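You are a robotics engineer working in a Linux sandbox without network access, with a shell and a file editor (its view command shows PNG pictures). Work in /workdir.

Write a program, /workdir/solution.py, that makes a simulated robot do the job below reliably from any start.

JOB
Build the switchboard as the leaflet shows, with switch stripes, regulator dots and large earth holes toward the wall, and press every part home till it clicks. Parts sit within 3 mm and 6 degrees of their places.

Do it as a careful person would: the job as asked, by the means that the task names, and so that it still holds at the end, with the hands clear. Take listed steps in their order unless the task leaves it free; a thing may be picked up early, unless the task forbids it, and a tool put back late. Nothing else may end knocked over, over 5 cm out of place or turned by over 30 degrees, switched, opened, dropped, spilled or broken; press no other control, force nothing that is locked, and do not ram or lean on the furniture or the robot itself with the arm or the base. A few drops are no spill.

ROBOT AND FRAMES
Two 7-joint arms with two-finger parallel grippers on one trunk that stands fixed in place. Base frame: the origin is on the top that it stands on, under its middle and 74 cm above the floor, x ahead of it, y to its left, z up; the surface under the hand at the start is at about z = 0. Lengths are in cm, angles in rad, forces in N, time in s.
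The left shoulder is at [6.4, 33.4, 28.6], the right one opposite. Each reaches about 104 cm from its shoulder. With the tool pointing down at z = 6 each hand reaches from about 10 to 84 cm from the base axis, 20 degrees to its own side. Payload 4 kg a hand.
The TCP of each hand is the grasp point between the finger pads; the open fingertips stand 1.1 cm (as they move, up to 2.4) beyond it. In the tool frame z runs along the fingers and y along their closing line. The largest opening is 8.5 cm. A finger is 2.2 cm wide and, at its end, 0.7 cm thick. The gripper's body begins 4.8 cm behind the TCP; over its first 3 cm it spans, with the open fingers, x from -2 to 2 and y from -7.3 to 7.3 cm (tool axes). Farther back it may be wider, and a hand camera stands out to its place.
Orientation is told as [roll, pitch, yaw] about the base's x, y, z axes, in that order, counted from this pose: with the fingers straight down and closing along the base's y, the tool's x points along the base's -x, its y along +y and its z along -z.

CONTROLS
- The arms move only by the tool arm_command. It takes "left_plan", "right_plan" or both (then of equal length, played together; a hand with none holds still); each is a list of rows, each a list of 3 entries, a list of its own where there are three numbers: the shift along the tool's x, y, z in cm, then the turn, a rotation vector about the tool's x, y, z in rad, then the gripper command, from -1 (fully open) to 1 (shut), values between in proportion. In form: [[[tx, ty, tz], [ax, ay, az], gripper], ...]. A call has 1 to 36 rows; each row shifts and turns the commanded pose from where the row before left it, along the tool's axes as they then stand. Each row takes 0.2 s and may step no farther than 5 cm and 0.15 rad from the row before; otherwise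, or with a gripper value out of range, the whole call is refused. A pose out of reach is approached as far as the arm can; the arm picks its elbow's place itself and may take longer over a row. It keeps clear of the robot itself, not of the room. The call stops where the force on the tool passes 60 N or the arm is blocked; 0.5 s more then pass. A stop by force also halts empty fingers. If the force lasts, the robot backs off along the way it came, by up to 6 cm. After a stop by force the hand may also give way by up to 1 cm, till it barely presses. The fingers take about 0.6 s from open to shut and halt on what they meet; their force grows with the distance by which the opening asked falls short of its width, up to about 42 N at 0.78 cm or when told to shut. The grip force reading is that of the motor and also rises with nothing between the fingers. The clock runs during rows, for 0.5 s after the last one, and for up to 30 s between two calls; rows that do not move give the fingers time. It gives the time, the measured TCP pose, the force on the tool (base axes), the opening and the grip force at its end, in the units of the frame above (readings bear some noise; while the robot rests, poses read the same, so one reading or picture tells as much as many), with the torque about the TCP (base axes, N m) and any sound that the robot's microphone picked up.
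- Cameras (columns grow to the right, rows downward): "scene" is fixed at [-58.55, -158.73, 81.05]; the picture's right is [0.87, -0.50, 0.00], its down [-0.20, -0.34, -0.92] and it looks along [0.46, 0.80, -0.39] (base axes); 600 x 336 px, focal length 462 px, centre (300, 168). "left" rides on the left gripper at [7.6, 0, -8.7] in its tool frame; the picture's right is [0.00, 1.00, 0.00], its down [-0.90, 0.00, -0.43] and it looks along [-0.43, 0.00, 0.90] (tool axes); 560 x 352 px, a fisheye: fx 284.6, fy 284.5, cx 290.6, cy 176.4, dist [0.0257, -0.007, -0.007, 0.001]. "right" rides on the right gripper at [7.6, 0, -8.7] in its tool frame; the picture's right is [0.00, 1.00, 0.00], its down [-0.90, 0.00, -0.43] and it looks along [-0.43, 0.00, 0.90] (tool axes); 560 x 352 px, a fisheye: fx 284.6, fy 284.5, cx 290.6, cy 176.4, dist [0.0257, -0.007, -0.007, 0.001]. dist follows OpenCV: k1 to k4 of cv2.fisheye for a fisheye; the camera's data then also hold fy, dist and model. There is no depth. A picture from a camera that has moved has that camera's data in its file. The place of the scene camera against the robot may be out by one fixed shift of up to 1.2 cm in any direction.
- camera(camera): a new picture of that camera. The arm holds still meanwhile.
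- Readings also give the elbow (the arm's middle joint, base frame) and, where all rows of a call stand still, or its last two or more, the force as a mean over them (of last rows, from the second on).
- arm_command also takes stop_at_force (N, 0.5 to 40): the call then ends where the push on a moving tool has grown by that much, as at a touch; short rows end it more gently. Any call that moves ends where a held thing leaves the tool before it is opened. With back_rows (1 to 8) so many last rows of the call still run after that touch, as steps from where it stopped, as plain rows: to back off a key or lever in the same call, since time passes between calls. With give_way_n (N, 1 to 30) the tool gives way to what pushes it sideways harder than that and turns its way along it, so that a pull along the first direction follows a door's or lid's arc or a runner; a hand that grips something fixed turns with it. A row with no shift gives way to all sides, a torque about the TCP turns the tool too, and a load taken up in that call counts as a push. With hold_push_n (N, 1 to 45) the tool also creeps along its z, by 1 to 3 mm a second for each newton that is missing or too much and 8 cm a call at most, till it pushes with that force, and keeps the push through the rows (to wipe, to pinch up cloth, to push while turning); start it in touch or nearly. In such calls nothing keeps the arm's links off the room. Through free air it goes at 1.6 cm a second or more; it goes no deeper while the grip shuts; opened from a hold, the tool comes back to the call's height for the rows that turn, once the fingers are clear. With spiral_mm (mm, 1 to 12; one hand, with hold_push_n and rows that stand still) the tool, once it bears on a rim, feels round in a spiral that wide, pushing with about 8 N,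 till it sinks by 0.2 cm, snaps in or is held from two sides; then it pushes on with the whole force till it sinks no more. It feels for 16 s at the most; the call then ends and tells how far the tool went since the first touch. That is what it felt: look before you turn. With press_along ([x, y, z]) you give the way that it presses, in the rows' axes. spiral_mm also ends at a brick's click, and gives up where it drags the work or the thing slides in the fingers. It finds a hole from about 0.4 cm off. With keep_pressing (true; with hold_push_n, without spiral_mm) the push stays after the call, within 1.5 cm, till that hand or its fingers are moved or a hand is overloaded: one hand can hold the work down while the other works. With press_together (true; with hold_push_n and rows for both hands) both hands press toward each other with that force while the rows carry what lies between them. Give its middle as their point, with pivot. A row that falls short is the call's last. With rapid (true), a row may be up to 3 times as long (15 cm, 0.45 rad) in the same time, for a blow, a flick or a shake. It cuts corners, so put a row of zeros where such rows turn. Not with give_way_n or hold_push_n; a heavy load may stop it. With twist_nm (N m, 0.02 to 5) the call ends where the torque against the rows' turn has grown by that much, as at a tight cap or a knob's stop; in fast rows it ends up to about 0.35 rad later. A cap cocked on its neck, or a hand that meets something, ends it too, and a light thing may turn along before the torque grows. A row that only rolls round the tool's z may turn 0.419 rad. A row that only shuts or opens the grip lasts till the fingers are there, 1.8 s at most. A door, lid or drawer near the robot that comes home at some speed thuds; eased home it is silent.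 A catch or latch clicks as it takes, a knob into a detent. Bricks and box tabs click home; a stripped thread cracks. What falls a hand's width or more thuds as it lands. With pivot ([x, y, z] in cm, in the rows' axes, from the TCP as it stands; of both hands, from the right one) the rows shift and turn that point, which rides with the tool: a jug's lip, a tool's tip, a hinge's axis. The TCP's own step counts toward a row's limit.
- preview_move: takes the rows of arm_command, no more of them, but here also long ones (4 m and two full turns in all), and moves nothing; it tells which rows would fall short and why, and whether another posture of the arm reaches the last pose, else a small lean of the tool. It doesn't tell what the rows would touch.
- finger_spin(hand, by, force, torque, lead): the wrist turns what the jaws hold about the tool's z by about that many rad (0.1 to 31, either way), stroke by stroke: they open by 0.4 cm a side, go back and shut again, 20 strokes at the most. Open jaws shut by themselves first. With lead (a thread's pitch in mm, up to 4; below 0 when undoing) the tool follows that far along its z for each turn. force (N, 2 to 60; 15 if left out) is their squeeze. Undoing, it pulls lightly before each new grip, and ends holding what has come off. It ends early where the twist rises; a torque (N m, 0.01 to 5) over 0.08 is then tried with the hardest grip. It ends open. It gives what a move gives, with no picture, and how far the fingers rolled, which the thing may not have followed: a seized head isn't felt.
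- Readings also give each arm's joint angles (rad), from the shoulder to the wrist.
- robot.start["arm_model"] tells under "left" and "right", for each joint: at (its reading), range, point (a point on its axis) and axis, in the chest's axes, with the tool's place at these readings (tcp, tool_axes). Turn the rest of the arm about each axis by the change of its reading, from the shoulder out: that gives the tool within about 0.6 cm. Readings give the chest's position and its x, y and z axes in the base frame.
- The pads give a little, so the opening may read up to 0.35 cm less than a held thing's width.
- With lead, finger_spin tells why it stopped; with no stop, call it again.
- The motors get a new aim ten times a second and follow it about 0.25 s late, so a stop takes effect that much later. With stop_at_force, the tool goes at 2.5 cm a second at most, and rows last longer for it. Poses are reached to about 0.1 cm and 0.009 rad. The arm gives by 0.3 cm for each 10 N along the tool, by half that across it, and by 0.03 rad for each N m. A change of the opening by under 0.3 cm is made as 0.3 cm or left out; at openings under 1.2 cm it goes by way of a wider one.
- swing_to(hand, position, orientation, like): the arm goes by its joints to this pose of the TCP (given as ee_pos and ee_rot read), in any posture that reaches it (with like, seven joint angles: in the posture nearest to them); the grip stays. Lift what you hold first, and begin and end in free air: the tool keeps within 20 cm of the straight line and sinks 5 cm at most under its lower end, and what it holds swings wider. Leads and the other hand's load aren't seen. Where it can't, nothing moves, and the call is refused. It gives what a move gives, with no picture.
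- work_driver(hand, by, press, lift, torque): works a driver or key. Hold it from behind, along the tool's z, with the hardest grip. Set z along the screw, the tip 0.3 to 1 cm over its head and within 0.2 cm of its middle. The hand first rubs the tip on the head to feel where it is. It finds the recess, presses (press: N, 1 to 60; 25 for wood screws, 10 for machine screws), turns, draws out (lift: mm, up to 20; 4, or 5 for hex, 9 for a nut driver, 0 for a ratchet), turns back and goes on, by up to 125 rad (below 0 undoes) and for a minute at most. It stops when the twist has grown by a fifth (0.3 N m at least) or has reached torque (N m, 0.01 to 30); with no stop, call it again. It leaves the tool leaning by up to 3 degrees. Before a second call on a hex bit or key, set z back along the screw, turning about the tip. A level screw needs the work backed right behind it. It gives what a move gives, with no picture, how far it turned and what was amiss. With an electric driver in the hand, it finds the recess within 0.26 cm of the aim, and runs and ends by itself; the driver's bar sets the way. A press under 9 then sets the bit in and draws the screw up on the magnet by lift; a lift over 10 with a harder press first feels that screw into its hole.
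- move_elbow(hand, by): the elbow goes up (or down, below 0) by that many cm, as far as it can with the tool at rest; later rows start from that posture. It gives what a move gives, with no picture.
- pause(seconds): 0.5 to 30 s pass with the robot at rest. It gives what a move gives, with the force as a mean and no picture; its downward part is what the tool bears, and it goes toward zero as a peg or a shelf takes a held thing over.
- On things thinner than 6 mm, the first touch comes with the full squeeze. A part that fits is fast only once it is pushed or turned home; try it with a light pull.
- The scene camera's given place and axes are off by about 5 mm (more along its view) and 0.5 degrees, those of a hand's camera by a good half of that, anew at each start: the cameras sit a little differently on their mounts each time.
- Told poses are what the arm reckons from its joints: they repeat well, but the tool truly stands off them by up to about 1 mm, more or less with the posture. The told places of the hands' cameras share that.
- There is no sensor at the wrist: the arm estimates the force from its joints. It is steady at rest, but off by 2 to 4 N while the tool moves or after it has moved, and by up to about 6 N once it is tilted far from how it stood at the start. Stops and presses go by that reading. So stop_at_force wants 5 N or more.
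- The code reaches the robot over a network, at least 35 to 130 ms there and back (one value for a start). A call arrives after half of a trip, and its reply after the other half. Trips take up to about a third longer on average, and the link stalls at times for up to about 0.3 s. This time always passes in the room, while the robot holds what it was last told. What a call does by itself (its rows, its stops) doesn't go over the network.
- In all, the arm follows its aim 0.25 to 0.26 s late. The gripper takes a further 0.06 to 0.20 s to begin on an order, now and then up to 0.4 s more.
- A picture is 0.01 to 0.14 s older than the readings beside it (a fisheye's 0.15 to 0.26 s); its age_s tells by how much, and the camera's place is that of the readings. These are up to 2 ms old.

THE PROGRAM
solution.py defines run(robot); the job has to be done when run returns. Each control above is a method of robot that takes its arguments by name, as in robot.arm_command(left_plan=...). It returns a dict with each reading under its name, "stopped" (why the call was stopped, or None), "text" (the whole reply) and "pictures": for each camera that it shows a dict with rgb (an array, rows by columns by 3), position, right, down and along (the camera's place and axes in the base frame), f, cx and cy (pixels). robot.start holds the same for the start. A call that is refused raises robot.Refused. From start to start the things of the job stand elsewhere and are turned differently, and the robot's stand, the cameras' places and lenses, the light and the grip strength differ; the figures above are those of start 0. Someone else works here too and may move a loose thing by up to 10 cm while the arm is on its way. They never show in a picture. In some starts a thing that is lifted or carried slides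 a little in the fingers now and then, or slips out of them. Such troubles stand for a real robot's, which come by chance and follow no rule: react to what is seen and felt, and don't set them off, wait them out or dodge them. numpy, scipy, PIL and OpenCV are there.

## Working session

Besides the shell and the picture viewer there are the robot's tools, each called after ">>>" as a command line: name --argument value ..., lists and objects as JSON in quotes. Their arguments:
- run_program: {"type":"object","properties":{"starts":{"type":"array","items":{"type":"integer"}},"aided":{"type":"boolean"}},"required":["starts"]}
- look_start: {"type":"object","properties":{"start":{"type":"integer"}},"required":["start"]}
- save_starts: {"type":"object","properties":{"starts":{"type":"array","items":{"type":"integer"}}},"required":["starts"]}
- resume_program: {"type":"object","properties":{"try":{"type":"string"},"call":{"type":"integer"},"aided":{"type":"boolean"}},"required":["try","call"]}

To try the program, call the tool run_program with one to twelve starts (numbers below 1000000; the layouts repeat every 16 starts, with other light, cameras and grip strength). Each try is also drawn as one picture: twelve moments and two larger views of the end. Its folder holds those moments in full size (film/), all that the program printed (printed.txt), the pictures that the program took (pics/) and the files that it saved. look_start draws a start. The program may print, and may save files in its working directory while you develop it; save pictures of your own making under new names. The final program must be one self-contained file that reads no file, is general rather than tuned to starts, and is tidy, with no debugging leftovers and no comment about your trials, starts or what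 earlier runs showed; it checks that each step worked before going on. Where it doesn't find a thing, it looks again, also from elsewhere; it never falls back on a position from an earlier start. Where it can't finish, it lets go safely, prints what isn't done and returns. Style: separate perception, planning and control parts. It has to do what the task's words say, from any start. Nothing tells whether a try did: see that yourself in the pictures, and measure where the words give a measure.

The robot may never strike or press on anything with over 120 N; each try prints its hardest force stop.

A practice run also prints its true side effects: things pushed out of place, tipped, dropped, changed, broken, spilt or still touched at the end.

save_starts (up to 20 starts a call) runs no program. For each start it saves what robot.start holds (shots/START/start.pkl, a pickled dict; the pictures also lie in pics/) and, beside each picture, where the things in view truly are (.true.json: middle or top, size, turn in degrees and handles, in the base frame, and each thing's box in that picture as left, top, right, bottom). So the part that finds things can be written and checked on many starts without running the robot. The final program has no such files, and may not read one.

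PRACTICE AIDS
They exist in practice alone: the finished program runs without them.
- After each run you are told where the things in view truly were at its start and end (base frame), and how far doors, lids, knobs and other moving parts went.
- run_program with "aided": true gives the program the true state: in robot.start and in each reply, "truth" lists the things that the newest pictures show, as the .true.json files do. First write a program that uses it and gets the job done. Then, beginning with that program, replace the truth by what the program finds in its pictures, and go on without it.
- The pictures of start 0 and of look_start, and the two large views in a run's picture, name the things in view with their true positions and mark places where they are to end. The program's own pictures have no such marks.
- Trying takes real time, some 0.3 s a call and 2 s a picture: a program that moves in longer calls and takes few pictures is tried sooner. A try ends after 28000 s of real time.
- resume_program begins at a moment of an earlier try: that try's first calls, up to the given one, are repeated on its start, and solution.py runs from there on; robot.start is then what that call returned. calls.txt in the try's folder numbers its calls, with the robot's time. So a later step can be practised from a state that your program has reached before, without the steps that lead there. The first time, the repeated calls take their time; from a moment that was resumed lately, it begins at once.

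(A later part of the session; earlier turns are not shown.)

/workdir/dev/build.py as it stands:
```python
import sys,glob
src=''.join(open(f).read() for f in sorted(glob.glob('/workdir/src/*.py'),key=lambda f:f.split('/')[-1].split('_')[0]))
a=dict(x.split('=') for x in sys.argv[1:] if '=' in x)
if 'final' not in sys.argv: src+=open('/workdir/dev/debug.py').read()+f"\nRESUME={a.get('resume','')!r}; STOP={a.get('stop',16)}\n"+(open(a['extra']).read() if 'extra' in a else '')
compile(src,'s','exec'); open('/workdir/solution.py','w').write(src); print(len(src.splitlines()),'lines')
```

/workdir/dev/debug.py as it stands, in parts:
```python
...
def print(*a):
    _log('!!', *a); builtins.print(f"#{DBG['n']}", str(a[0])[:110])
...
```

>>> run_program --starts '[64,65,66,67,68,69,70,71,72,73,74,75]'

```text
start 64: the program ran to its end; ended at 1383 s after 810 calls; force stops 0; side effects: none; picture: runs/025_start64/film.png
truly, at the start (base frame, cm): white switch module middle [24.9, 14.3, 1.1], turned -51.0 degrees; white switch module middle [0.3, -8.8, 1.1], turned -97.0 degrees; white switch module middle [17.9, 4.2, 1.1], turned 98.0 degrees; grey blank module middle [10.5, 11.1, 1.1], turned -9.0 degrees; white switch module middle [34.6, 18.6, 1.1], turned -150.0 degrees; white switch module middle [12.1, -8.9, 1.1], turned 168.0 degrees; regulator module middle [22.3, -61.7, 2.0], turned -71.0 degrees; outlet module middle [16.6, -42.6, 1.5], turned 133.0 degrees; red switch module middle [36.7, 29.9, 1.1], turned 78.0 degrees; indicator module middle [49.3, 23.9, 1.1], turned -10.0 degrees; grey blank module middle [12.8, -19.8, 1.1], turned 64.0 degrees; red switch module middle [11.1, 24.9, 1.1], turned 143.0 degrees; outlet module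 middle [14.8, -57.0, 1.5], turned 33.0 degrees; regulator grip middle [32.1, 3.6, 0.8], turned 74.0 degrees; orange lens middle [15.7, 32.3, 0.7], turned 74.0 degrees; switchboard cover middle [37.0, -49.5, 2.0], turned -89.0 degrees
truly, at the end (base frame, cm): white switch module middle [33.8, -16.1, 4.9], turned -90.0 degrees; white switch module middle [33.8, -18.4, 4.9], turned -90.0 degrees; white switch module middle [33.8, -9.2, 4.9], turned -90.0 degrees; grey blank module middle [33.8, -13.8, 4.7], turned -90.0 degrees; white switch module middle [33.8, -6.9, 4.9], turned -90.0 degrees; white switch module middle [33.8, -11.5, 4.9], turned -90.0 degrees; regulator module middle [33.8, -21.9, 5.2], turned -90.0 degrees; outlet module middle [26.3, -21.9, 4.7], turned -90.0 degrees; red switch module middle [26.3, -18.4, 4.9], turned -90.0 degrees; grey blank module middle [26.3, -16.1, 4.7], turned -90.0 degrees; outlet module middle [26.3, -8.1, 4.7], turned -90.0 degrees; regulator grip middle [33.8, -21.9, 6.9], turned 84.0 degrees; switchboard cover middle [30.0, -15.0, 5.6], turned -90.0 degrees
Trying again, since the indicator slipped out of the fingers.
The switchboard is built.

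start 65: the program ran to its end; ended at 84 s after 44 calls; force stops 1, the hardest at 60 N; side effects: none; picture: runs/025_start65/film.png
truly, at the start (base frame, cm): white switch module middle [21.3, -6.3, 1.1], turned 180.0 degrees; white switch module middle [13.2, -19.0, 1.1], turned -69.0 degrees; white switch module middle [40.5, 1.7, 1.1], turned 41.0 degrees; grey blank module middle [22.7, -24.9, 1.1], turned -11.0 degrees; white switch module middle [7.7, 9.1, 1.1], turned -8.0 degrees; white switch module middle [4.8, -21.5, 1.1], turned 118.0 degrees; regulator module middle [44.3, -46.3, 2.0], turned 157.0 degrees; outlet module middle [53.5, -11.4, 1.5], turned 148.0 degrees; red switch module middle [10.5, 18.0, 1.1], turned -103.0 degrees; indicator module middle [26.4, 21.5, 1.1], turned 57.0 degrees; grey blank module middle [24.1, 4.6, 1.1], turned 39.0 degrees; red switch module middle [13.0, -8.8, 1.1], turned 45.0 degrees; outlet module middle [36.1, -37.3, 1.5], turned -70.0 degrees; regulator grip middle [36.1, 5.9, 0.8], turned 35.0 degrees; orange lens middle [31.3, 8.4, 0.7], turned 127.0 degrees; switchboard cover middle [63.0, -41.2, 2.0], turned -35.0 degrees
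truly, at the end (base frame, cm): white switch module middle [21.3, -6.3, 1.1], turned 180.0 degrees; white switch module middle [13.2, -19.0, 1.1], turned -69.0 degrees; white switch module middle [40.5, 1.7, 1.1], turned 41.0 degrees; grey blank module middle [22.7, -24.9, 1.1], turned -11.0 degrees; white switch module middle [7.7, 9.1, 1.1], turned -8.0 degrees; white switch module middle [4.8, -21.5, 1.1], turned 118.0 degrees; regulator module middle [44.3, -46.3, 2.0], turned 157.0 degrees; outlet module middle [53.5, -11.4, 1.5], turned 148.0 degrees; red switch module middle [10.5, 18.0, 1.1], turned -103.0 degrees; indicator module middle [26.4, 21.5, 1.1], turned 57.0 degrees; grey blank module middle [24.1, 4.6, 1.1], turned 39.0 degrees; red switch module middle [13.0, -8.8, 1.1], turned 45.0 degrees; outlet module middle [36.1, -37.3, 1.5], turned -70.0 degrees; regulator grip middle [36.1, 5.9, 0.8], turned 35.0 degrees; orange lens middle [31.3, 8.4, 0.7], turned 127.0 degrees; switchboard cover middle [63.0, -41.2, 2.0], turned -35.0 degrees
Trying again, since the left arm was stopped on its way.
Trying again, since the left arm was stopped on its way.
Stopped, since the left arm was stopped on its way.
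Not fitted: white switch, white switch, white switch, blank, white switch, white switch, regulator, outlet, red switch, indicator, blank, red switch, outlet, lens, regulator grip, cover

start 66: the program ran to its end; ended at 1408 s after 851 calls; force stops 0; side effects: none; picture: runs/025_start66/film.png
truly, at the start (base frame, cm): white switch module middle [31.8, 42.6, 1.1], turned -155.0 degrees; white switch module middle [58.0, 45.1, 1.1], turned 153.0 degrees; white switch module middle [76.2, 24.6, 1.1], turned -155.0 degrees; grey blank module middle [77.9, 43.5, 1.1], turned 14.0 degrees; white switch module middle [69.1, 32.0, 1.1], turned -79.0 degrees; white switch module middle [63.7, 37.3, 1.1], turned -110.0 degrees; regulator module middle [7.4, 16.2, 2.0], turned 34.0 degrees; outlet module middle [27.5, 34.4, 1.5], turned -104.0 degrees; red switch module middle [50.5, 61.7, 1.1], turned -8.0 degrees; indicator module middle [41.4, 41.5, 1.1], turned 31.0 degrees; grey blank module middle [74.8, 37.5, 1.1], turned 44.0 degrees; red switch module middle [44.9, 48.4, 1.1], turned 101.0 degrees; outlet module middle [14.1, 11.4, 1.5], turned -173.0 degrees; regulator grip middle [84.8, 48.9, 0.8], turned -129.0 degrees; orange lens middle [64.1, 62.4, 0.7], turned -88.0 degrees; switchboard cover middle [25.5, -2.2, 2.0], turned -145.0 degrees
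truly, at the end (base frame, cm): white switch module middle [47.8, 21.2, 4.9], turned -135.0 degrees; white switch module middle [54.3, 27.7, 4.9], turned -135.0 degrees; white switch module middle [46.2, 19.6, 4.9], turned -135.0 degrees; grey blank module middle [42.5, 26.5, 4.7], turned 45.0 degrees; white switch module middle [51.1, 24.5, 4.9], turned -135.0 degrees; white switch module middle [52.7, 26.1, 4.9], turned -135.0 degrees; regulator module middle [43.7, 17.2, 5.2], turned -135.0 degrees; outlet module middle [38.4, 22.5, 4.7], turned -135.0 degrees; red switch module middle [45.7, 29.8, 4.9], turned -135.0 degrees; indicator module middle [44.1, 28.2, 5.0], turned -135.0 degrees; grey blank module middle [49.5, 22.9, 4.7], turned 45.0 degrees; red switch module middle [40.9, 24.9, 4.9], turned -135.0 degrees; outlet module middle [48.2, 32.3, 4.7], turned -135.0 degrees; regulator grip middle [43.7, 17.2, 6.9], turned -149.0 degrees; orange lens middle [44.2, 28.2, 6.9], turned -99.0 degrees; switchboard cover middle [46.0, 24.7, 5.6], turned -135.0 degrees
Trying again, since the fingers did not get the white switch.
The switchboard is built.

start 67: the program ran to its end; ended at 1391 s after 801 calls; force stops 0; side effects: none; picture: runs/025_start67/film.png
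truly, at the start (base frame, cm): white switch module middle [39.5, -36.0, 1.1], turned 54.0 degrees; white switch module middle [43.3, -47.2, 1.1], turned -127.0 degrees; white switch module middle [31.0, -3.8, 1.1], turned -77.0 degrees; grey blank module middle [16.9, -25.6, 1.1], turned 108.0 degrees; white switch module middle [9.8, -8.1, 1.1], turned -37.0 degrees; white switch module middle [28.1, -17.9, 1.1], turned 70.0 degrees; regulator module middle [59.3, -47.4, 2.0], turned 132.0 degrees; outlet module middle [51.8, -53.4, 1.5], turned 91.0 degrees; red switch module middle [32.4, -43.1, 1.1], turned -40.0 degrees; indicator module middle [52.9, -11.9, 1.1], turned 86.0 degrees; grey blank module middle [45.2, -1.9, 1.1], turned 48.0 degrees; red switch module middle [34.3, 4.6, 1.1], turned 167.0 degrees; outlet module middle [62.6, -57.2, 1.5], turned 94.0 degrees; regulator grip middle [31.4, 20.0, 0.8], turned 65.0 degrees; orange lens middle [26.0, 1.2, 0.7], turned 48.0 degrees; switchboard cover middle [67.7, -37.9, 2.0], turned -43.0 degrees
truly, at the end (base frame, cm): white switch module middle [44.6, -18.0, 4.9], turned -45.0 degrees; white switch module middle [46.2, -19.6, 4.9], turned -45.0 degrees; white switch module middle [43.0, -16.4, 4.9], turned -45.0 degrees; grey blank module middle [44.2, -28.2, 4.7], turned -45.0 degrees; white switch module middle [51.1, -24.5, 4.9], turned -45.0 degrees; white switch module middle [49.5, -22.9, 4.9], turned -45.0 degrees; regulator module middle [53.5, -27.0, 5.2], turned -45.0 degrees; outlet module middle [38.4, -22.5, 4.7], turned -45.0 degrees; red switch module middle [40.9, -25.0, 4.9], turned -45.0 degrees; indicator module middle [42.5, -26.6, 5.0], turned 135.0 degrees; grey blank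 module middle [47.8, -21.3, 4.7], turned -45.0 degrees; red switch module middle [45.8, -29.8, 4.9], turned -45.0 degrees; outlet module middle [48.2, -32.3, 4.7], turned -45.0 degrees; regulator grip middle [53.5, -27.0, 6.9], turned 43.0 degrees; orange lens middle [42.5, -26.6, 6.8], turned 31.0 degrees; switchboard cover middle [46.0, -24.7, 5.6], turned -45.0 degrees
The switchboard is built.

start 68: the program ran to its end; ended at 1268 s after 765 calls; force stops 0; side effects: none; picture: runs/025_start68/film.png
truly, at the start (base frame, cm): white switch module middle [38.3, 38.5, 1.1], turned 118.0 degrees; white switch module middle [65.2, 54.2, 1.1], turned -149.0 degrees; white switch module middle [71.1, 46.5, 1.1], turned -59.0 degrees; grey blank module middle [58.7, 43.5, 1.1], turned -32.0 degrees; white switch module middle [79.4, 30.4, 1.1], turned -36.0 degrees; white switch module middle [30.0, 48.7, 1.1], turned -87.0 degrees; regulator module middle [12.1, 8.9, 2.0], turned -104.0 degrees; outlet module middle [0.1, 15.4, 1.5], turned 116.0 degrees; red switch module middle [33.8, 32.8, 1.1], turned 113.0 degrees; indicator module middle [67.5, 64.1, 1.1], turned -20.0 degrees; grey blank module middle [83.1, 40.0, 1.1], turned -31.0 degrees; red switch module middle [72.0, 28.2, 1.1], turned 57.0 degrees; outlet module middle [25.9, 14.1, 1.5], turned -83.0 degrees; regulator grip middle [57.4, 50.3, 0.8], turned 163.0 degrees; orange lens middle [62.8, 36.6, 0.7], turned 16.0 degrees; switchboard cover middle [32.2, 0.8, 2.0], turned -138.0 degrees
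truly, at the end (base frame, cm): white switch module middle [47.8, 21.2, 4.9], turned -135.0 degrees; white switch module middle [46.2, 19.6, 4.9], turned -135.0 degrees; white switch module middle [54.3, 27.7, 4.9], turned -135.0 degrees; grey blank module middle [42.5, 26.5, 4.7], turned -135.0 degrees; white switch module middle [51.1, 24.5, 4.9], turned -135.0 degrees; white switch module middle [52.7, 26.1, 4.9], turned -135.0 degrees; regulator module middle [43.7, 17.2, 5.2], turned -135.0 degrees; outlet module middle [38.4, 22.5, 4.7], turned -135.0 degrees; red switch module middle [40.9, 24.9, 4.9], turned -135.0 degrees; indicator module middle [44.2, 28.2, 5.0], turned -135.0 degrees; grey blank module middle [49.5, 22.9, 4.7], turned -135.0 degrees; red switch module middle [45.8, 29.8, 4.9], turned -135.0 degrees; outlet module middle [48.2, 32.3, 4.7], turned -135.0 degrees; regulator grip middle [43.7, 17.2, 6.9], turned 137.0 degrees; orange lens middle [44.2, 28.2, 6.8], turned 41.0 degrees; switchboard cover middle [46.0, 24.7, 5.6], turned -135.0 degrees
Trying again, since the fingers did not get the outlet.
The switchboard is built.

start 69: the program ran to its end; ended at 1353 s after 818 calls; force stops 0; side effects: none; picture: runs/025_start69/film.png
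truly, at the start (base frame, cm): white switch module middle [46.2, 51.2, 1.1], turned 72.0 degrees; white switch module middle [57.2, 40.9, 1.1], turned -11.0 degrees; white switch module middle [75.0, 45.2, 1.1], turned 159.0 degrees; grey blank module middle [66.9, 65.5, 1.1], turned 104.0 degrees; white switch module middle [65.2, 31.4, 1.1], turned 80.0 degrees; white switch module middle [64.4, 55.4, 1.1], turned 153.0 degrees; regulator module middle [36.3, 41.0, 2.0], turned 154.0 degrees; outlet module middle [24.8, 34.5, 1.5], turned 154.0 degrees; red switch module middle [62.1, 46.2, 1.1], turned -51.0 degrees; indicator module middle [89.7, 42.9, 1.1], turned -9.0 degrees; grey blank module middle [83.9, 37.3, 1.1], turned 140.0 degrees; red switch module middle [87.2, 25.3, 1.1], turned 167.0 degrees; outlet module middle [-0.1, 14.7, 1.5], turned 118.0 degrees; regulator grip middle [56.1, 50.5, 0.8], turned 170.0 degrees; orange lens middle [64.4, 39.7, 0.7], turned -42.0 degrees; switchboard cover middle [22.1, 5.0, 2.0], turned -127.0 degrees
truly, at the end (base frame, cm): white switch module middle [54.3, 27.7, 4.9], turned -135.0 degrees; white switch module middle [52.7, 26.1, 4.9], turned -135.0 degrees; white switch module middle [46.2, 19.6, 4.9], turned -135.0 degrees; grey blank module middle [49.5, 22.9, 4.7], turned 45.0 degrees; white switch module middle [51.1, 24.5, 4.9], turned -135.0 degrees; white switch module middle [47.8, 21.2, 4.9], turned -135.0 degrees; regulator module middle [43.7, 17.2, 5.2], turned -135.0 degrees; outlet module middle [48.2, 32.3, 4.7], turned -135.0 degrees; red switch module middle [45.8, 29.8, 4.9], turned -135.0 degrees; indicator module middle [44.1, 28.2, 5.0], turned -135.0 degrees; grey blank module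 middle [42.5, 26.5, 4.7], turned 45.0 degrees; red switch module middle [40.9, 24.9, 4.9], turned -135.0 degrees; outlet module middle [38.4, 22.5, 4.7], turned -135.0 degrees; regulator grip middle [43.7, 17.2, 6.9], turned 124.0 degrees; orange lens middle [44.1, 28.2, 6.8], turned 0.0 degrees; switchboard cover middle [46.0, 24.7, 5.6], turned -135.0 degrees
The switchboard is built.

start 70: the program ran to its end; ended at 1446 s after 867 calls; force stops 0; side effects: none; picture: runs/025_start70/film.png
truly, at the start (base frame, cm): white switch module middle [64.7, 38.7, 1.1], turned 35.0 degrees; white switch module middle [54.6, 42.5, 1.1], turned 60.0 degrees; white switch module middle [71.9, 44.9, 1.1], turned 137.0 degrees; grey blank module middle [58.5, 49.2, 1.1], turned -177.0 degrees; white switch module middle [65.6, 58.7, 1.1], turned -118.0 degrees; white switch module middle [42.1, 45.2, 1.1], turned 87.0 degrees; regulator module middle [19.7, 36.7, 2.0], turned 46.0 degrees; outlet module middle [13.5, 17.4, 1.5], turned 123.0 degrees; red switch module middle [75.9, 37.6, 1.1], turned -149.0 degrees; indicator module middle [30.9, 31.2, 1.1], turned -48.0 degrees; grey blank module middle [49.7, 61.8, 1.1], turned -8.0 degrees; red switch module middle [57.6, 17.9, 1.1], turned -64.0 degrees; outlet module middle [8.5, 10.1, 1.5], turned -151.0 degrees; regulator grip middle [69.6, 52.9, 0.8], turned -52.0 degrees; orange lens middle [52.6, 55.8, 0.7], turned 87.0 degrees; switchboard cover middle [29.7, 3.1, 2.0], turned -148.0 degrees
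truly, at the end (base frame, cm): white switch module middle [51.1, 24.5, 4.9], turned -135.0 degrees; white switch module middle [54.3, 27.7, 4.9], turned -135.0 degrees; white switch module middle [47.8, 21.2, 4.9], turned -135.0 degrees; grey blank module middle [49.5, 22.9, 4.7], turned 45.0 degrees; white switch module middle [46.2, 19.6, 4.9], turned -135.0 degrees; white switch module middle [52.7, 26.1, 4.9], turned -135.0 degrees; regulator module middle [43.7, 17.2, 5.2], turned -135.0 degrees; outlet module middle [48.2, 32.3, 4.7], turned -135.0 degrees; red switch module middle [45.8, 29.8, 4.9], turned -135.0 degrees; indicator module middle [44.2, 28.2, 5.0], turned -135.0 degrees; grey blank module middle [42.5, 26.5, 4.7], turned -135.0 degrees; red switch module middle [40.9, 24.9, 4.9], turned -135.0 degrees; outlet module middle [38.4, 22.5, 4.7], turned -135.0 degrees; regulator grip middle [43.7, 17.2, 6.9], turned -52.0 degrees; orange lens middle [44.2, 28.2, 6.8], turned 71.0 degrees; switchboard cover middle [46.0, 24.7, 5.6], turned -135.0 degrees
Trying again, since the fingers did not get the white switch.
The switchboard is built.

start 71: the program ran to its end; ended at 1340 s after 766 calls; force stops 0; side effects: none; picture: runs/025_start71/film.png
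truly, at the start (base frame, cm): white switch module middle [6.7, -22.6, 1.1], turned -82.0 degrees; white switch module middle [27.8, -31.6, 1.1], turned -44.0 degrees; white switch module middle [28.7, 3.9, 1.1], turned -53.0 degrees; grey blank module middle [36.8, 7.0, 1.1], turned -133.0 degrees; white switch module middle [12.0, 6.7, 1.1], turned 77.0 degrees; white switch module middle [25.2, 15.2, 1.1], turned -145.0 degrees; regulator module middle [43.1, -39.1, 2.0], turned 133.0 degrees; outlet module middle [54.3, -52.1, 1.5], turned -105.0 degrees; red switch module middle [26.4, -4.5, 1.1], turned -150.0 degrees; indicator module middle [15.4, -22.5, 1.1], turned 131.0 degrees; grey blank module middle [51.1, -9.2, 1.1], turned 58.0 degrees; red switch module middle [19.4, -12.5, 1.1], turned -38.0 degrees; outlet module middle [49.0, -45.4, 1.5], turned -159.0 degrees; regulator grip middle [10.5, -9.6, 0.8], turned 54.0 degrees; orange lens middle [7.1, 12.4, 0.7], turned 133.0 degrees; switchboard cover middle [61.6, -35.1, 2.0], turned -63.0 degrees
truly, at the end (base frame, cm): white switch module middle [42.3, -15.9, 4.9], turned -45.0 degrees; white switch module middle [39.1, -12.6, 4.9], turned -45.0 degrees; white switch module middle [35.9, -9.3, 4.9], turned -45.0 degrees; grey blank module middle [37.1, -21.1, 4.7], turned -45.0 degrees; white switch module middle [44.0, -17.5, 4.9], turned -45.0 degrees; white switch module middle [37.5, -10.9, 4.9], turned -45.0 degrees; regulator module middle [46.4, -19.9, 5.2], turned -45.0 degrees; outlet module middle [41.1, -25.2, 4.7], turned -45.0 degrees; red switch module middle [33.8, -17.9, 4.9], turned -45.0 degrees; indicator module middle [35.5, -19.5, 5.0], turned 135.0 degrees; grey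 blank module middle [40.7, -14.2, 4.7], turned -45.0 degrees; red switch module middle [38.7, -22.7, 4.9], turned -45.0 degrees; outlet module middle [31.4, -15.5, 4.7], turned -45.0 degrees; regulator grip middle [46.4, -19.9, 6.9], turned 32.0 degrees; orange lens middle [35.5, -19.5, 6.8], turned 149.0 degrees; switchboard cover middle [38.9, -17.7, 5.6], turned -45.0 degrees
The switchboard is built.

start 72: the program ran to its end; ended at 1460 s after 848 calls; force stops 0; side effects: none; picture: runs/025_start72/film.png
truly, at the start (base frame, cm): white switch module middle [32.4, 36.4, 1.1], turned -32.0 degrees; white switch module middle [39.2, 42.7, 1.1], turned 22.0 degrees; white switch module middle [54.6, 32.8, 1.1], turned 52.0 degrees; grey blank module middle [52.1, 48.8, 1.1], turned -40.0 degrees; white switch module middle [45.7, 38.1, 1.1], turned -7.0 degrees; white switch module middle [66.5, 20.6, 1.1], turned -75.0 degrees; regulator module middle [8.8, 6.6, 2.0], turned -29.0 degrees; outlet module middle [25.9, 24.1, 1.5], turned -121.0 degrees; red switch module middle [71.8, 48.1, 1.1], turned 18.0 degrees; indicator module middle [74.0, 35.5, 1.1], turned -141.0 degrees; grey blank module middle [55.2, 43.8, 1.1], turned 177.0 degrees; red switch module middle [52.0, 11.8, 1.1], turned 1.0 degrees; outlet module middle [12.1, 20.8, 1.5], turned 179.0 degrees; regulator grip middle [60.9, 26.1, 0.8], turned 101.0 degrees; orange lens middle [71.0, 31.3, 0.7], turned 160.0 degrees; switchboard cover middle [17.6, -5.6, 2.0], turned -134.0 degrees
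truly, at the end (base frame, cm): white switch module middle [39.1, 12.5, 4.9], turned -135.0 degrees; white switch module middle [44.0, 17.5, 4.9], turned -135.0 degrees; white switch module middle [40.8, 14.2, 4.9], turned -135.0 degrees; grey blank module middle [42.4, 15.8, 4.7], turned -135.0 degrees; white switch module middle [45.6, 19.0, 4.9], turned -135.0 degrees; white switch module middle [47.2, 20.7, 4.9], turned -135.0 degrees; regulator module middle [36.7, 10.1, 5.2], turned -135.0 degrees; outlet module middle [41.1, 25.2, 4.7], turned -135.0 degrees; red switch module middle [38.7, 22.7, 4.9], turned -135.0 degrees; indicator module middle [37.1, 21.1, 5.0], turned -135.0 degrees; grey blank module middle [35.5, 19.5, 4.7], turned 45.0 degrees; red switch module middle [33.8, 17.9, 4.9], turned -135.0 degrees; outlet module middle [31.4, 15.4, 4.7], turned -135.0 degrees; regulator grip middle [36.7, 10.1, 6.9], turned 106.0 degrees; orange lens middle [37.1, 21.1, 6.8], turned 152.0 degrees; switchboard cover middle [38.9, 17.7, 5.6], turned -135.0 degrees
Trying again, since the regulator slipped out of the fingers.
Trying again, since the regulator slipped out of the fingers.
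Trying again, since the red switch slipped out of the fingers.
The switchboard is built.

start 73: the program ran to its end; ended at 1385 s after 788 calls; force stops 0; side effects: none; picture: runs/025_start73/film.png
truly, at the start (base frame, cm): white switch module middle [13.3, -13.5, 1.1], turned -45.0 degrees; white switch module middle [21.0, -4.0, 1.1], turned -137.0 degrees; white switch module middle [30.2, -7.9, 1.1], turned 50.0 degrees; grey blank module middle [13.3, 2.8, 1.1], turned -101.0 degrees; white switch module middle [13.2, 15.4, 1.1], turned -156.0 degrees; white switch module middle [24.4, 8.1, 1.1], turned 104.0 degrees; regulator module middle [44.2, -55.8, 2.0], turned -97.0 degrees; outlet module middle [63.7, -67.4, 1.5], turned 152.0 degrees; red switch module middle [28.2, -37.5, 1.1], turned -96.0 degrees; indicator module middle [31.6, 0.3, 1.1], turned 52.0 degrees; grey blank module middle [25.4, -10.9, 1.1], turned 64.0 degrees; red switch module middle [9.1, -7.8, 1.1], turned 156.0 degrees; outlet module middle [54.9, -61.5, 1.5], turned -141.0 degrees; regulator grip middle [32.9, 9.2, 0.8], turned -171.0 degrees; orange lens middle [22.7, -20.2, 0.7], turned 7.0 degrees; switchboard cover middle [64.1, -36.3, 2.0], turned -46.0 degrees
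truly, at the end (base frame, cm): white switch module middle [47.5, -21.0, 4.9], turned -45.0 degrees; white switch module middle [39.4, -12.8, 4.9], turned -45.0 degrees; white switch module middle [45.9, -19.4, 4.9], turned -45.0 degrees; grey blank module middle [44.3, -17.7, 4.7], turned -45.0 degrees; white switch module middle [41.0, -14.5, 4.9], turned -45.0 degrees; white switch module middle [42.7, -16.1, 4.9], turned -45.0 degrees; regulator module middle [50.0, -23.4, 5.2], turned -46.0 degrees; outlet module middle [44.7, -28.7, 4.7], turned -45.0 degrees; red switch module middle [37.4, -21.4, 4.9], turned -45.0 degrees; indicator module middle [39.0, -23.0, 5.0], turned 135.0 degrees; grey blank module middle [40.6, -24.7, 4.7], turned 135.0 degrees; red switch module middle [42.2, -26.3, 4.9], turned -45.0 degrees; outlet module middle [34.9, -19.0, 4.7], turned -45.0 degrees; regulator grip middle [50.0, -23.4, 6.9], turned 164.0 degrees; orange lens middle [39.0, -23.0, 6.8], turned 116.0 degrees; switchboard cover middle [42.4, -21.2, 5.6], turned -45.0 degrees
The switchboard is built.

start 74: the program ran to its end; ended at 1326 s after 784 calls; force stops 0; side effects: none; picture: runs/025_start74/film.png
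truly, at the start (base frame, cm): white switch module middle [48.2, -26.3, 1.1], turned -45.0 degrees; white switch module middle [26.2, -55.1, 1.1], turned 28.0 degrees; white switch module middle [52.5, -32.2, 1.1], turned 125.0 degrees; grey blank module middle [71.3, -63.0, 1.1], turned -128.0 degrees; white switch module middle [68.8, -52.3, 1.1], turned -172.0 degrees; white switch module middle [63.1, -57.7, 1.1], turned -129.0 degrees; regulator module middle [42.0, -22.4, 2.0], turned -51.0 degrees; outlet module middle [12.9, -43.0, 1.5], turned -54.0 degrees; red switch module middle [49.5, -67.9, 1.1], turned 109.0 degrees; indicator module middle [61.6, -32.7, 1.1], turned -168.0 degrees; grey blank module middle [44.5, -57.4, 1.1], turned -49.0 degrees; red switch module middle [55.0, -73.7, 1.1], turned 78.0 degrees; outlet module middle [28.9, 5.1, 1.5], turned 136.0 degrees; regulator grip middle [53.6, -55.7, 0.8], turned -36.0 degrees; orange lens middle [37.9, -54.6, 0.7], turned 22.0 degrees; switchboard cover middle [15.2, -20.1, 2.0], turned 133.0 degrees
truly, at the end (base frame, cm): white switch module middle [31.6, -44.0, 4.9], turned 135.0 degrees; white switch module middle [28.3, -40.7, 4.9], turned 135.0 degrees; white switch module middle [33.3, -45.6, 4.9], turned 135.0 degrees; grey blank module middle [33.7, -35.4, 4.7], turned -45.0 degrees; white switch module middle [26.7, -39.1, 4.9], turned 135.0 degrees; white switch module middle [34.9, -47.2, 4.9], turned 135.0 degrees; regulator module middle [24.3, -36.7, 5.2], turned 135.0 degrees; outlet module middle [29.6, -31.4, 4.7], turned 135.0 degrees; red switch module middle [36.9, -38.7, 4.9], turned 135.0 degrees; indicator module middle [35.3, -37.0, 5.0], turned -45.0 degrees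; grey blank module middle [30.0, -42.3, 4.7], turned 135.0 degrees; red switch module middle [32.1, -33.8, 4.9], turned 135.0 degrees; outlet module middle [39.4, -41.1, 4.7], turned 135.0 degrees; regulator grip middle [24.3, -36.7, 6.9], turned 38.0 degrees; orange lens middle [35.3, -37.0, 6.8], turned 70.0 degrees; switchboard cover middle [31.8, -38.9, 5.6], turned -45.0 degrees
Trying again, since the fingers did not get the regulator.
The switchboard is built.

start 75: the program ran to its end; ended at 1411 s after 857 calls; force stops 0; side effects: none; picture: runs/025_start75/film.png
truly, at the start (base frame, cm): white switch module middle [34.8, -34.2, 1.1], turned -162.0 degrees; white switch module middle [28.9, -5.7, 1.1], turned 84.0 degrees; white switch module middle [22.4, -13.8, 1.1], turned -59.0 degrees; grey blank module middle [13.1, -7.2, 1.5], turned -35.0 degrees; white switch module middle [7.8, 7.2, 1.1], turned -73.0 degrees; white switch module middle [40.7, -2.3, 1.1], turned 98.0 degrees; regulator module middle [65.0, -56.9, 2.0], turned 30.0 degrees; outlet module middle [61.6, -48.9, 1.5], turned -118.0 degrees; red switch module middle [36.0, 3.4, 1.1], turned 166.0 degrees; indicator module middle [48.0, -45.3, 1.1], turned -13.0 degrees; grey blank module middle [17.6, -22.4, 1.1], turned 129.0 degrees; red switch module middle [51.4, -11.2, 1.1], turned 4.0 degrees; outlet module middle [51.3, -53.1, 1.5], turned 178.0 degrees; regulator grip middle [14.3, 2.0, 0.8], turned 48.0 degrees; orange lens middle [23.0, 1.4, 0.7], turned -177.0 degrees; switchboard cover middle [74.4, -43.2, 2.0], turned -43.0 degrees
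truly, at the end (base frame, cm): white switch module middle [46.2, -19.6, 4.9], turned -45.0 degrees; white switch module middle [44.6, -18.0, 4.9], turned -45.0 degrees; white switch module middle [43.0, -16.4, 4.9], turned -45.0 degrees; grey blank module middle [47.8, -21.3, 4.7], turned 135.0 degrees; white switch module middle [51.1, -24.5, 5.0], turned -45.0 degrees; white switch module middle [49.5, -22.9, 4.9], turned -45.0 degrees; regulator module middle [53.5, -27.0, 5.2], turned -45.0 degrees; outlet module middle [38.4, -22.5, 4.7], turned -45.0 degrees; red switch module middle [40.9, -24.9, 4.9], turned -45.0 degrees; indicator module middle [42.5, -26.6, 5.0], turned -46.0 degrees; grey blank module middle [44.2, -28.2, 4.7], turned 135.0 degrees; red switch module middle [45.8, -29.8, 4.9], turned -45.0 degrees; outlet module middle [48.2, -32.3, 4.7], turned -45.0 degrees; regulator grip middle [53.5, -27.0, 6.9], turned -42.0 degrees; orange lens middle [42.5, -26.6, 6.8], turned -179.0 degrees; switchboard cover middle [46.0, -24.7, 5.6], turned 135.0 degrees
Trying again, since the red switch slipped out of the fingers.
Trying again, since the red switch slipped out of the fingers.
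The switchboard is built.
```

```bash
cd /workdir; cut -c1-260 runs/025_start65/calls.txt | tail -22; ls runs/025_start65 runs/025_start65/film runs/025_start65/pics | head -60
```

```text
23 41.9 s swing_to
24 43.0 s pause
25 43.1 s camera
26 44.3 s arm_command
27 45.4 s pause
28 45.5 s camera
29 46.8 s arm_command
30 61.1 s swing_to
31 62.2 s pause
32 62.4 s camera
33 67.4 s swing_to
34 68.5 s pause
35 68.7 s camera
36 71.8 s swing_to
37 74.0 s swing_to
38 75.9 s swing_to
39 76.7 s arm_command
40 79.0 s swing_to
41 79.8 s arm_command
42 81.5 s swing_to
43 82.3 s arm_command
44 84.1 s swing_to
runs/025_start65:
calls.txt
film
film.png
pics
printed.txt
solution.py

runs/025_start65/film:
00_0s.png
01_9s.png
02_14s.png
03_22s.png
04_33s.png
05_42s.png
06_61s.png
07_67s.png
08_74s.png
09_79s.png
10_84s.png
11_84s.png

runs/025_start65/pics:
000_left.json
000_left.png
000_right.json
000_right.png
000_scene.json
000_scene.png
005_left.json
005_left.png
009_left.json
009_left.png
014_left.json
014_left.png
017_left.json
017_left.png
022_left.json
022_left.png
025_left.json
025_left.png
030_left.json
030_left.png
033_left.json
033_left.png
038_left.json
038_left.png
042_left.json
042_left.png
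```

View /workdir/runs/025_start65/film.png

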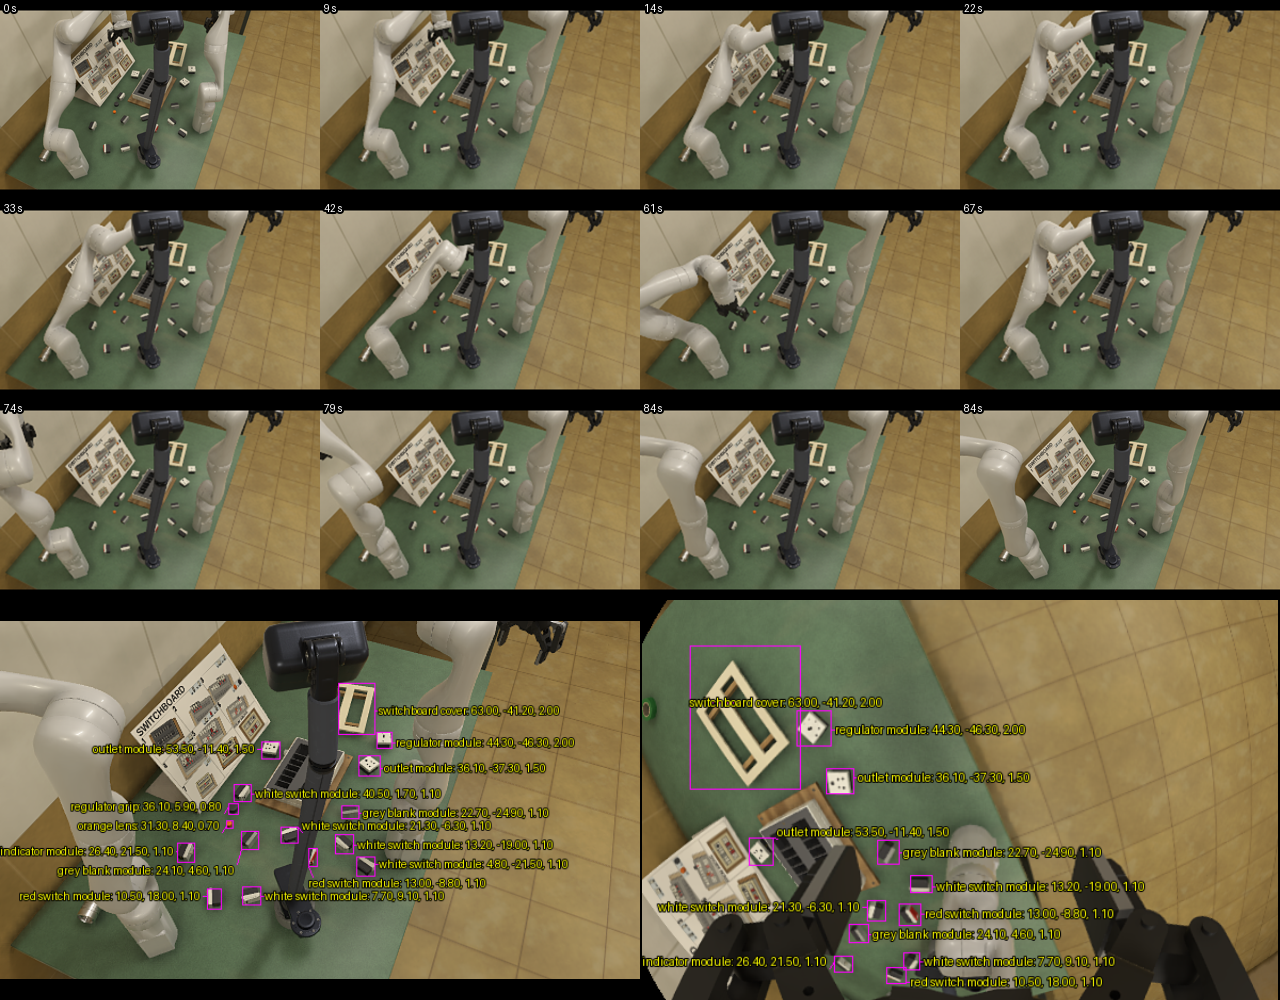

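View /workdir/runs/025_start64/film.png

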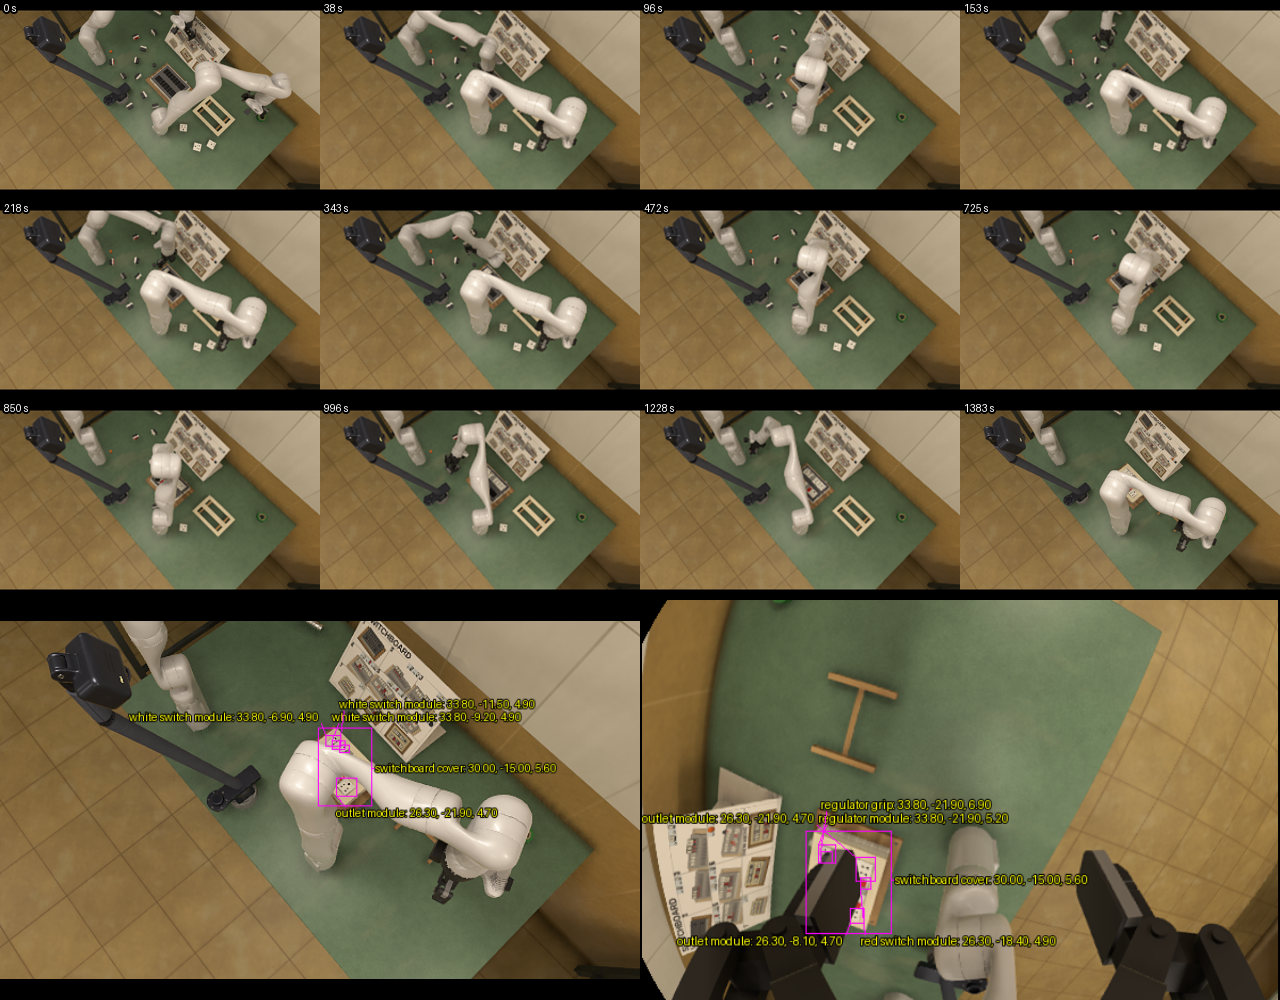

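```bash
cd /workdir; python dev/build.py stop=0; python - <<'E'
import glob,cv2,numpy as np
f=sorted(glob.glob('runs/025_start64/pics/*.png'),key=lambda s:int(s.split('/')[-1].split('_')[0]))
print(f[-2:]); a=cv2.imread(f[-1])
b=[cv2.imread(f'runs/025_start65/film/{n}.png') for n in ('07_67s','08_74s','09_79s')]
cv2.imwrite('v/a.png',np.vstack([np.hstack([cv2.resize(x,(700,420)) for x in (a,b[0])]),np.hstack([cv2.resize(x,(700,420)) for x in b[1:]])]))
E
```

```text
2755 lines
['runs/025_start64/pics/853_right.png', 'runs/025_start64/pics/867_right.png']
```

View /workdir/v/a.png

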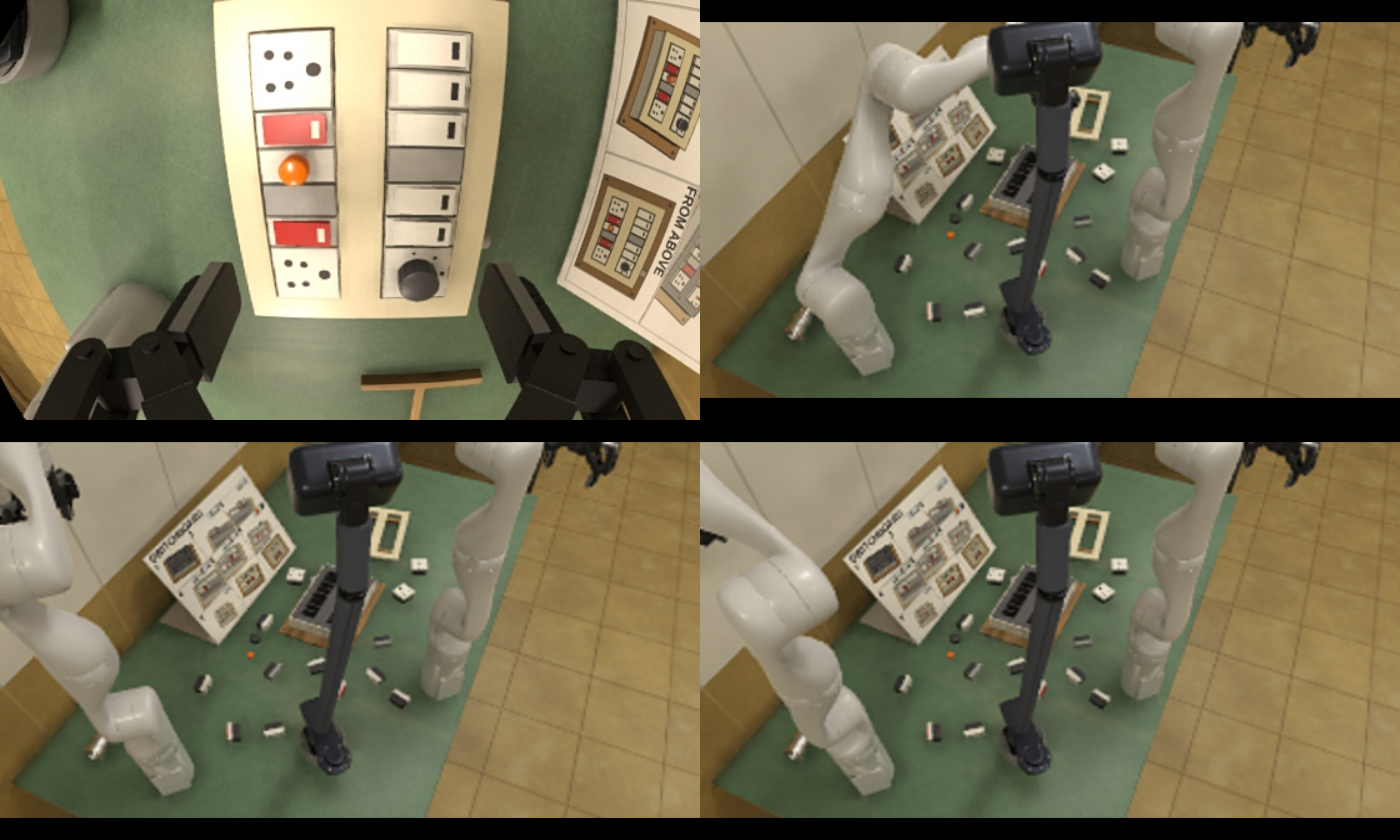

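>>> run_program --starts '[65]' --aided true

```text
start 65: the program ran to its end; ended at 126 s after 71 calls; force stops 1, the hardest at 60 N; side effects: none; picture: runs/026_start65/film.png
truly, at the start (base frame, cm): white switch module middle [21.3, -6.3, 1.1], turned 180.0 degrees; white switch module middle [13.2, -19.0, 1.1], turned -69.0 degrees; white switch module middle [40.5, 1.7, 1.1], turned 41.0 degrees; grey blank module middle [22.7, -24.9, 1.1], turned -11.0 degrees; white switch module middle [7.7, 9.1, 1.1], turned -8.0 degrees; white switch module middle [4.8, -21.5, 1.1], turned 118.0 degrees; regulator module middle [44.3, -46.3, 2.0], turned 157.0 degrees; outlet module middle [53.5, -11.4, 1.5], turned 148.0 degrees; red switch module middle [10.5, 18.0, 1.1], turned -103.0 degrees; indicator module middle [26.4, 21.5, 1.1], turned 57.0 degrees; grey blank module middle [24.1, 4.6, 1.1], turned 39.0 degrees; red switch module middle [13.0, -8.8, 1.1], turned 45.0 degrees; outlet module middle [36.1, -37.3, 1.5], turned -70.0 degrees; regulator grip middle [36.1, 5.9, 0.8], turned 35.0 degrees; orange lens middle [31.3, 8.4, 0.7], turned 127.0 degrees; switchboard cover middle [63.0, -41.2, 2.0], turned -35.0 degrees
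truly, at the end (base frame, cm): white switch module middle [21.3, -6.3, 1.1], turned 180.0 degrees; white switch module middle [13.2, -19.0, 1.1], turned -69.0 degrees; white switch module middle [40.5, 1.7, 1.1], turned 41.0 degrees; grey blank module middle [22.7, -24.9, 1.1], turned -11.0 degrees; white switch module middle [7.7, 9.1, 1.1], turned -8.0 degrees; white switch module middle [4.8, -21.5, 1.1], turned 118.0 degrees; regulator module middle [44.3, -46.3, 2.0], turned 157.0 degrees; outlet module middle [53.5, -11.4, 1.5], turned 148.0 degrees; red switch module middle [10.5, 18.0, 1.1], turned -103.0 degrees; indicator module middle [26.4, 21.5, 1.1], turned 57.0 degrees; grey blank module middle [24.1, 4.6, 1.1], turned 39.0 degrees; red switch module middle [13.0, -8.8, 1.1], turned 45.0 degrees; outlet module middle [36.1, -37.3, 1.5], turned -70.0 degrees; regulator grip middle [36.1, 5.9, 0.8], turned 35.0 degrees; orange lens middle [31.3, 8.4, 0.7], turned 127.0 degrees; switchboard cover middle [63.0, -41.2, 2.0], turned -35.0 degrees
#38 Trying again, since the left arm was stopped on its way.
```

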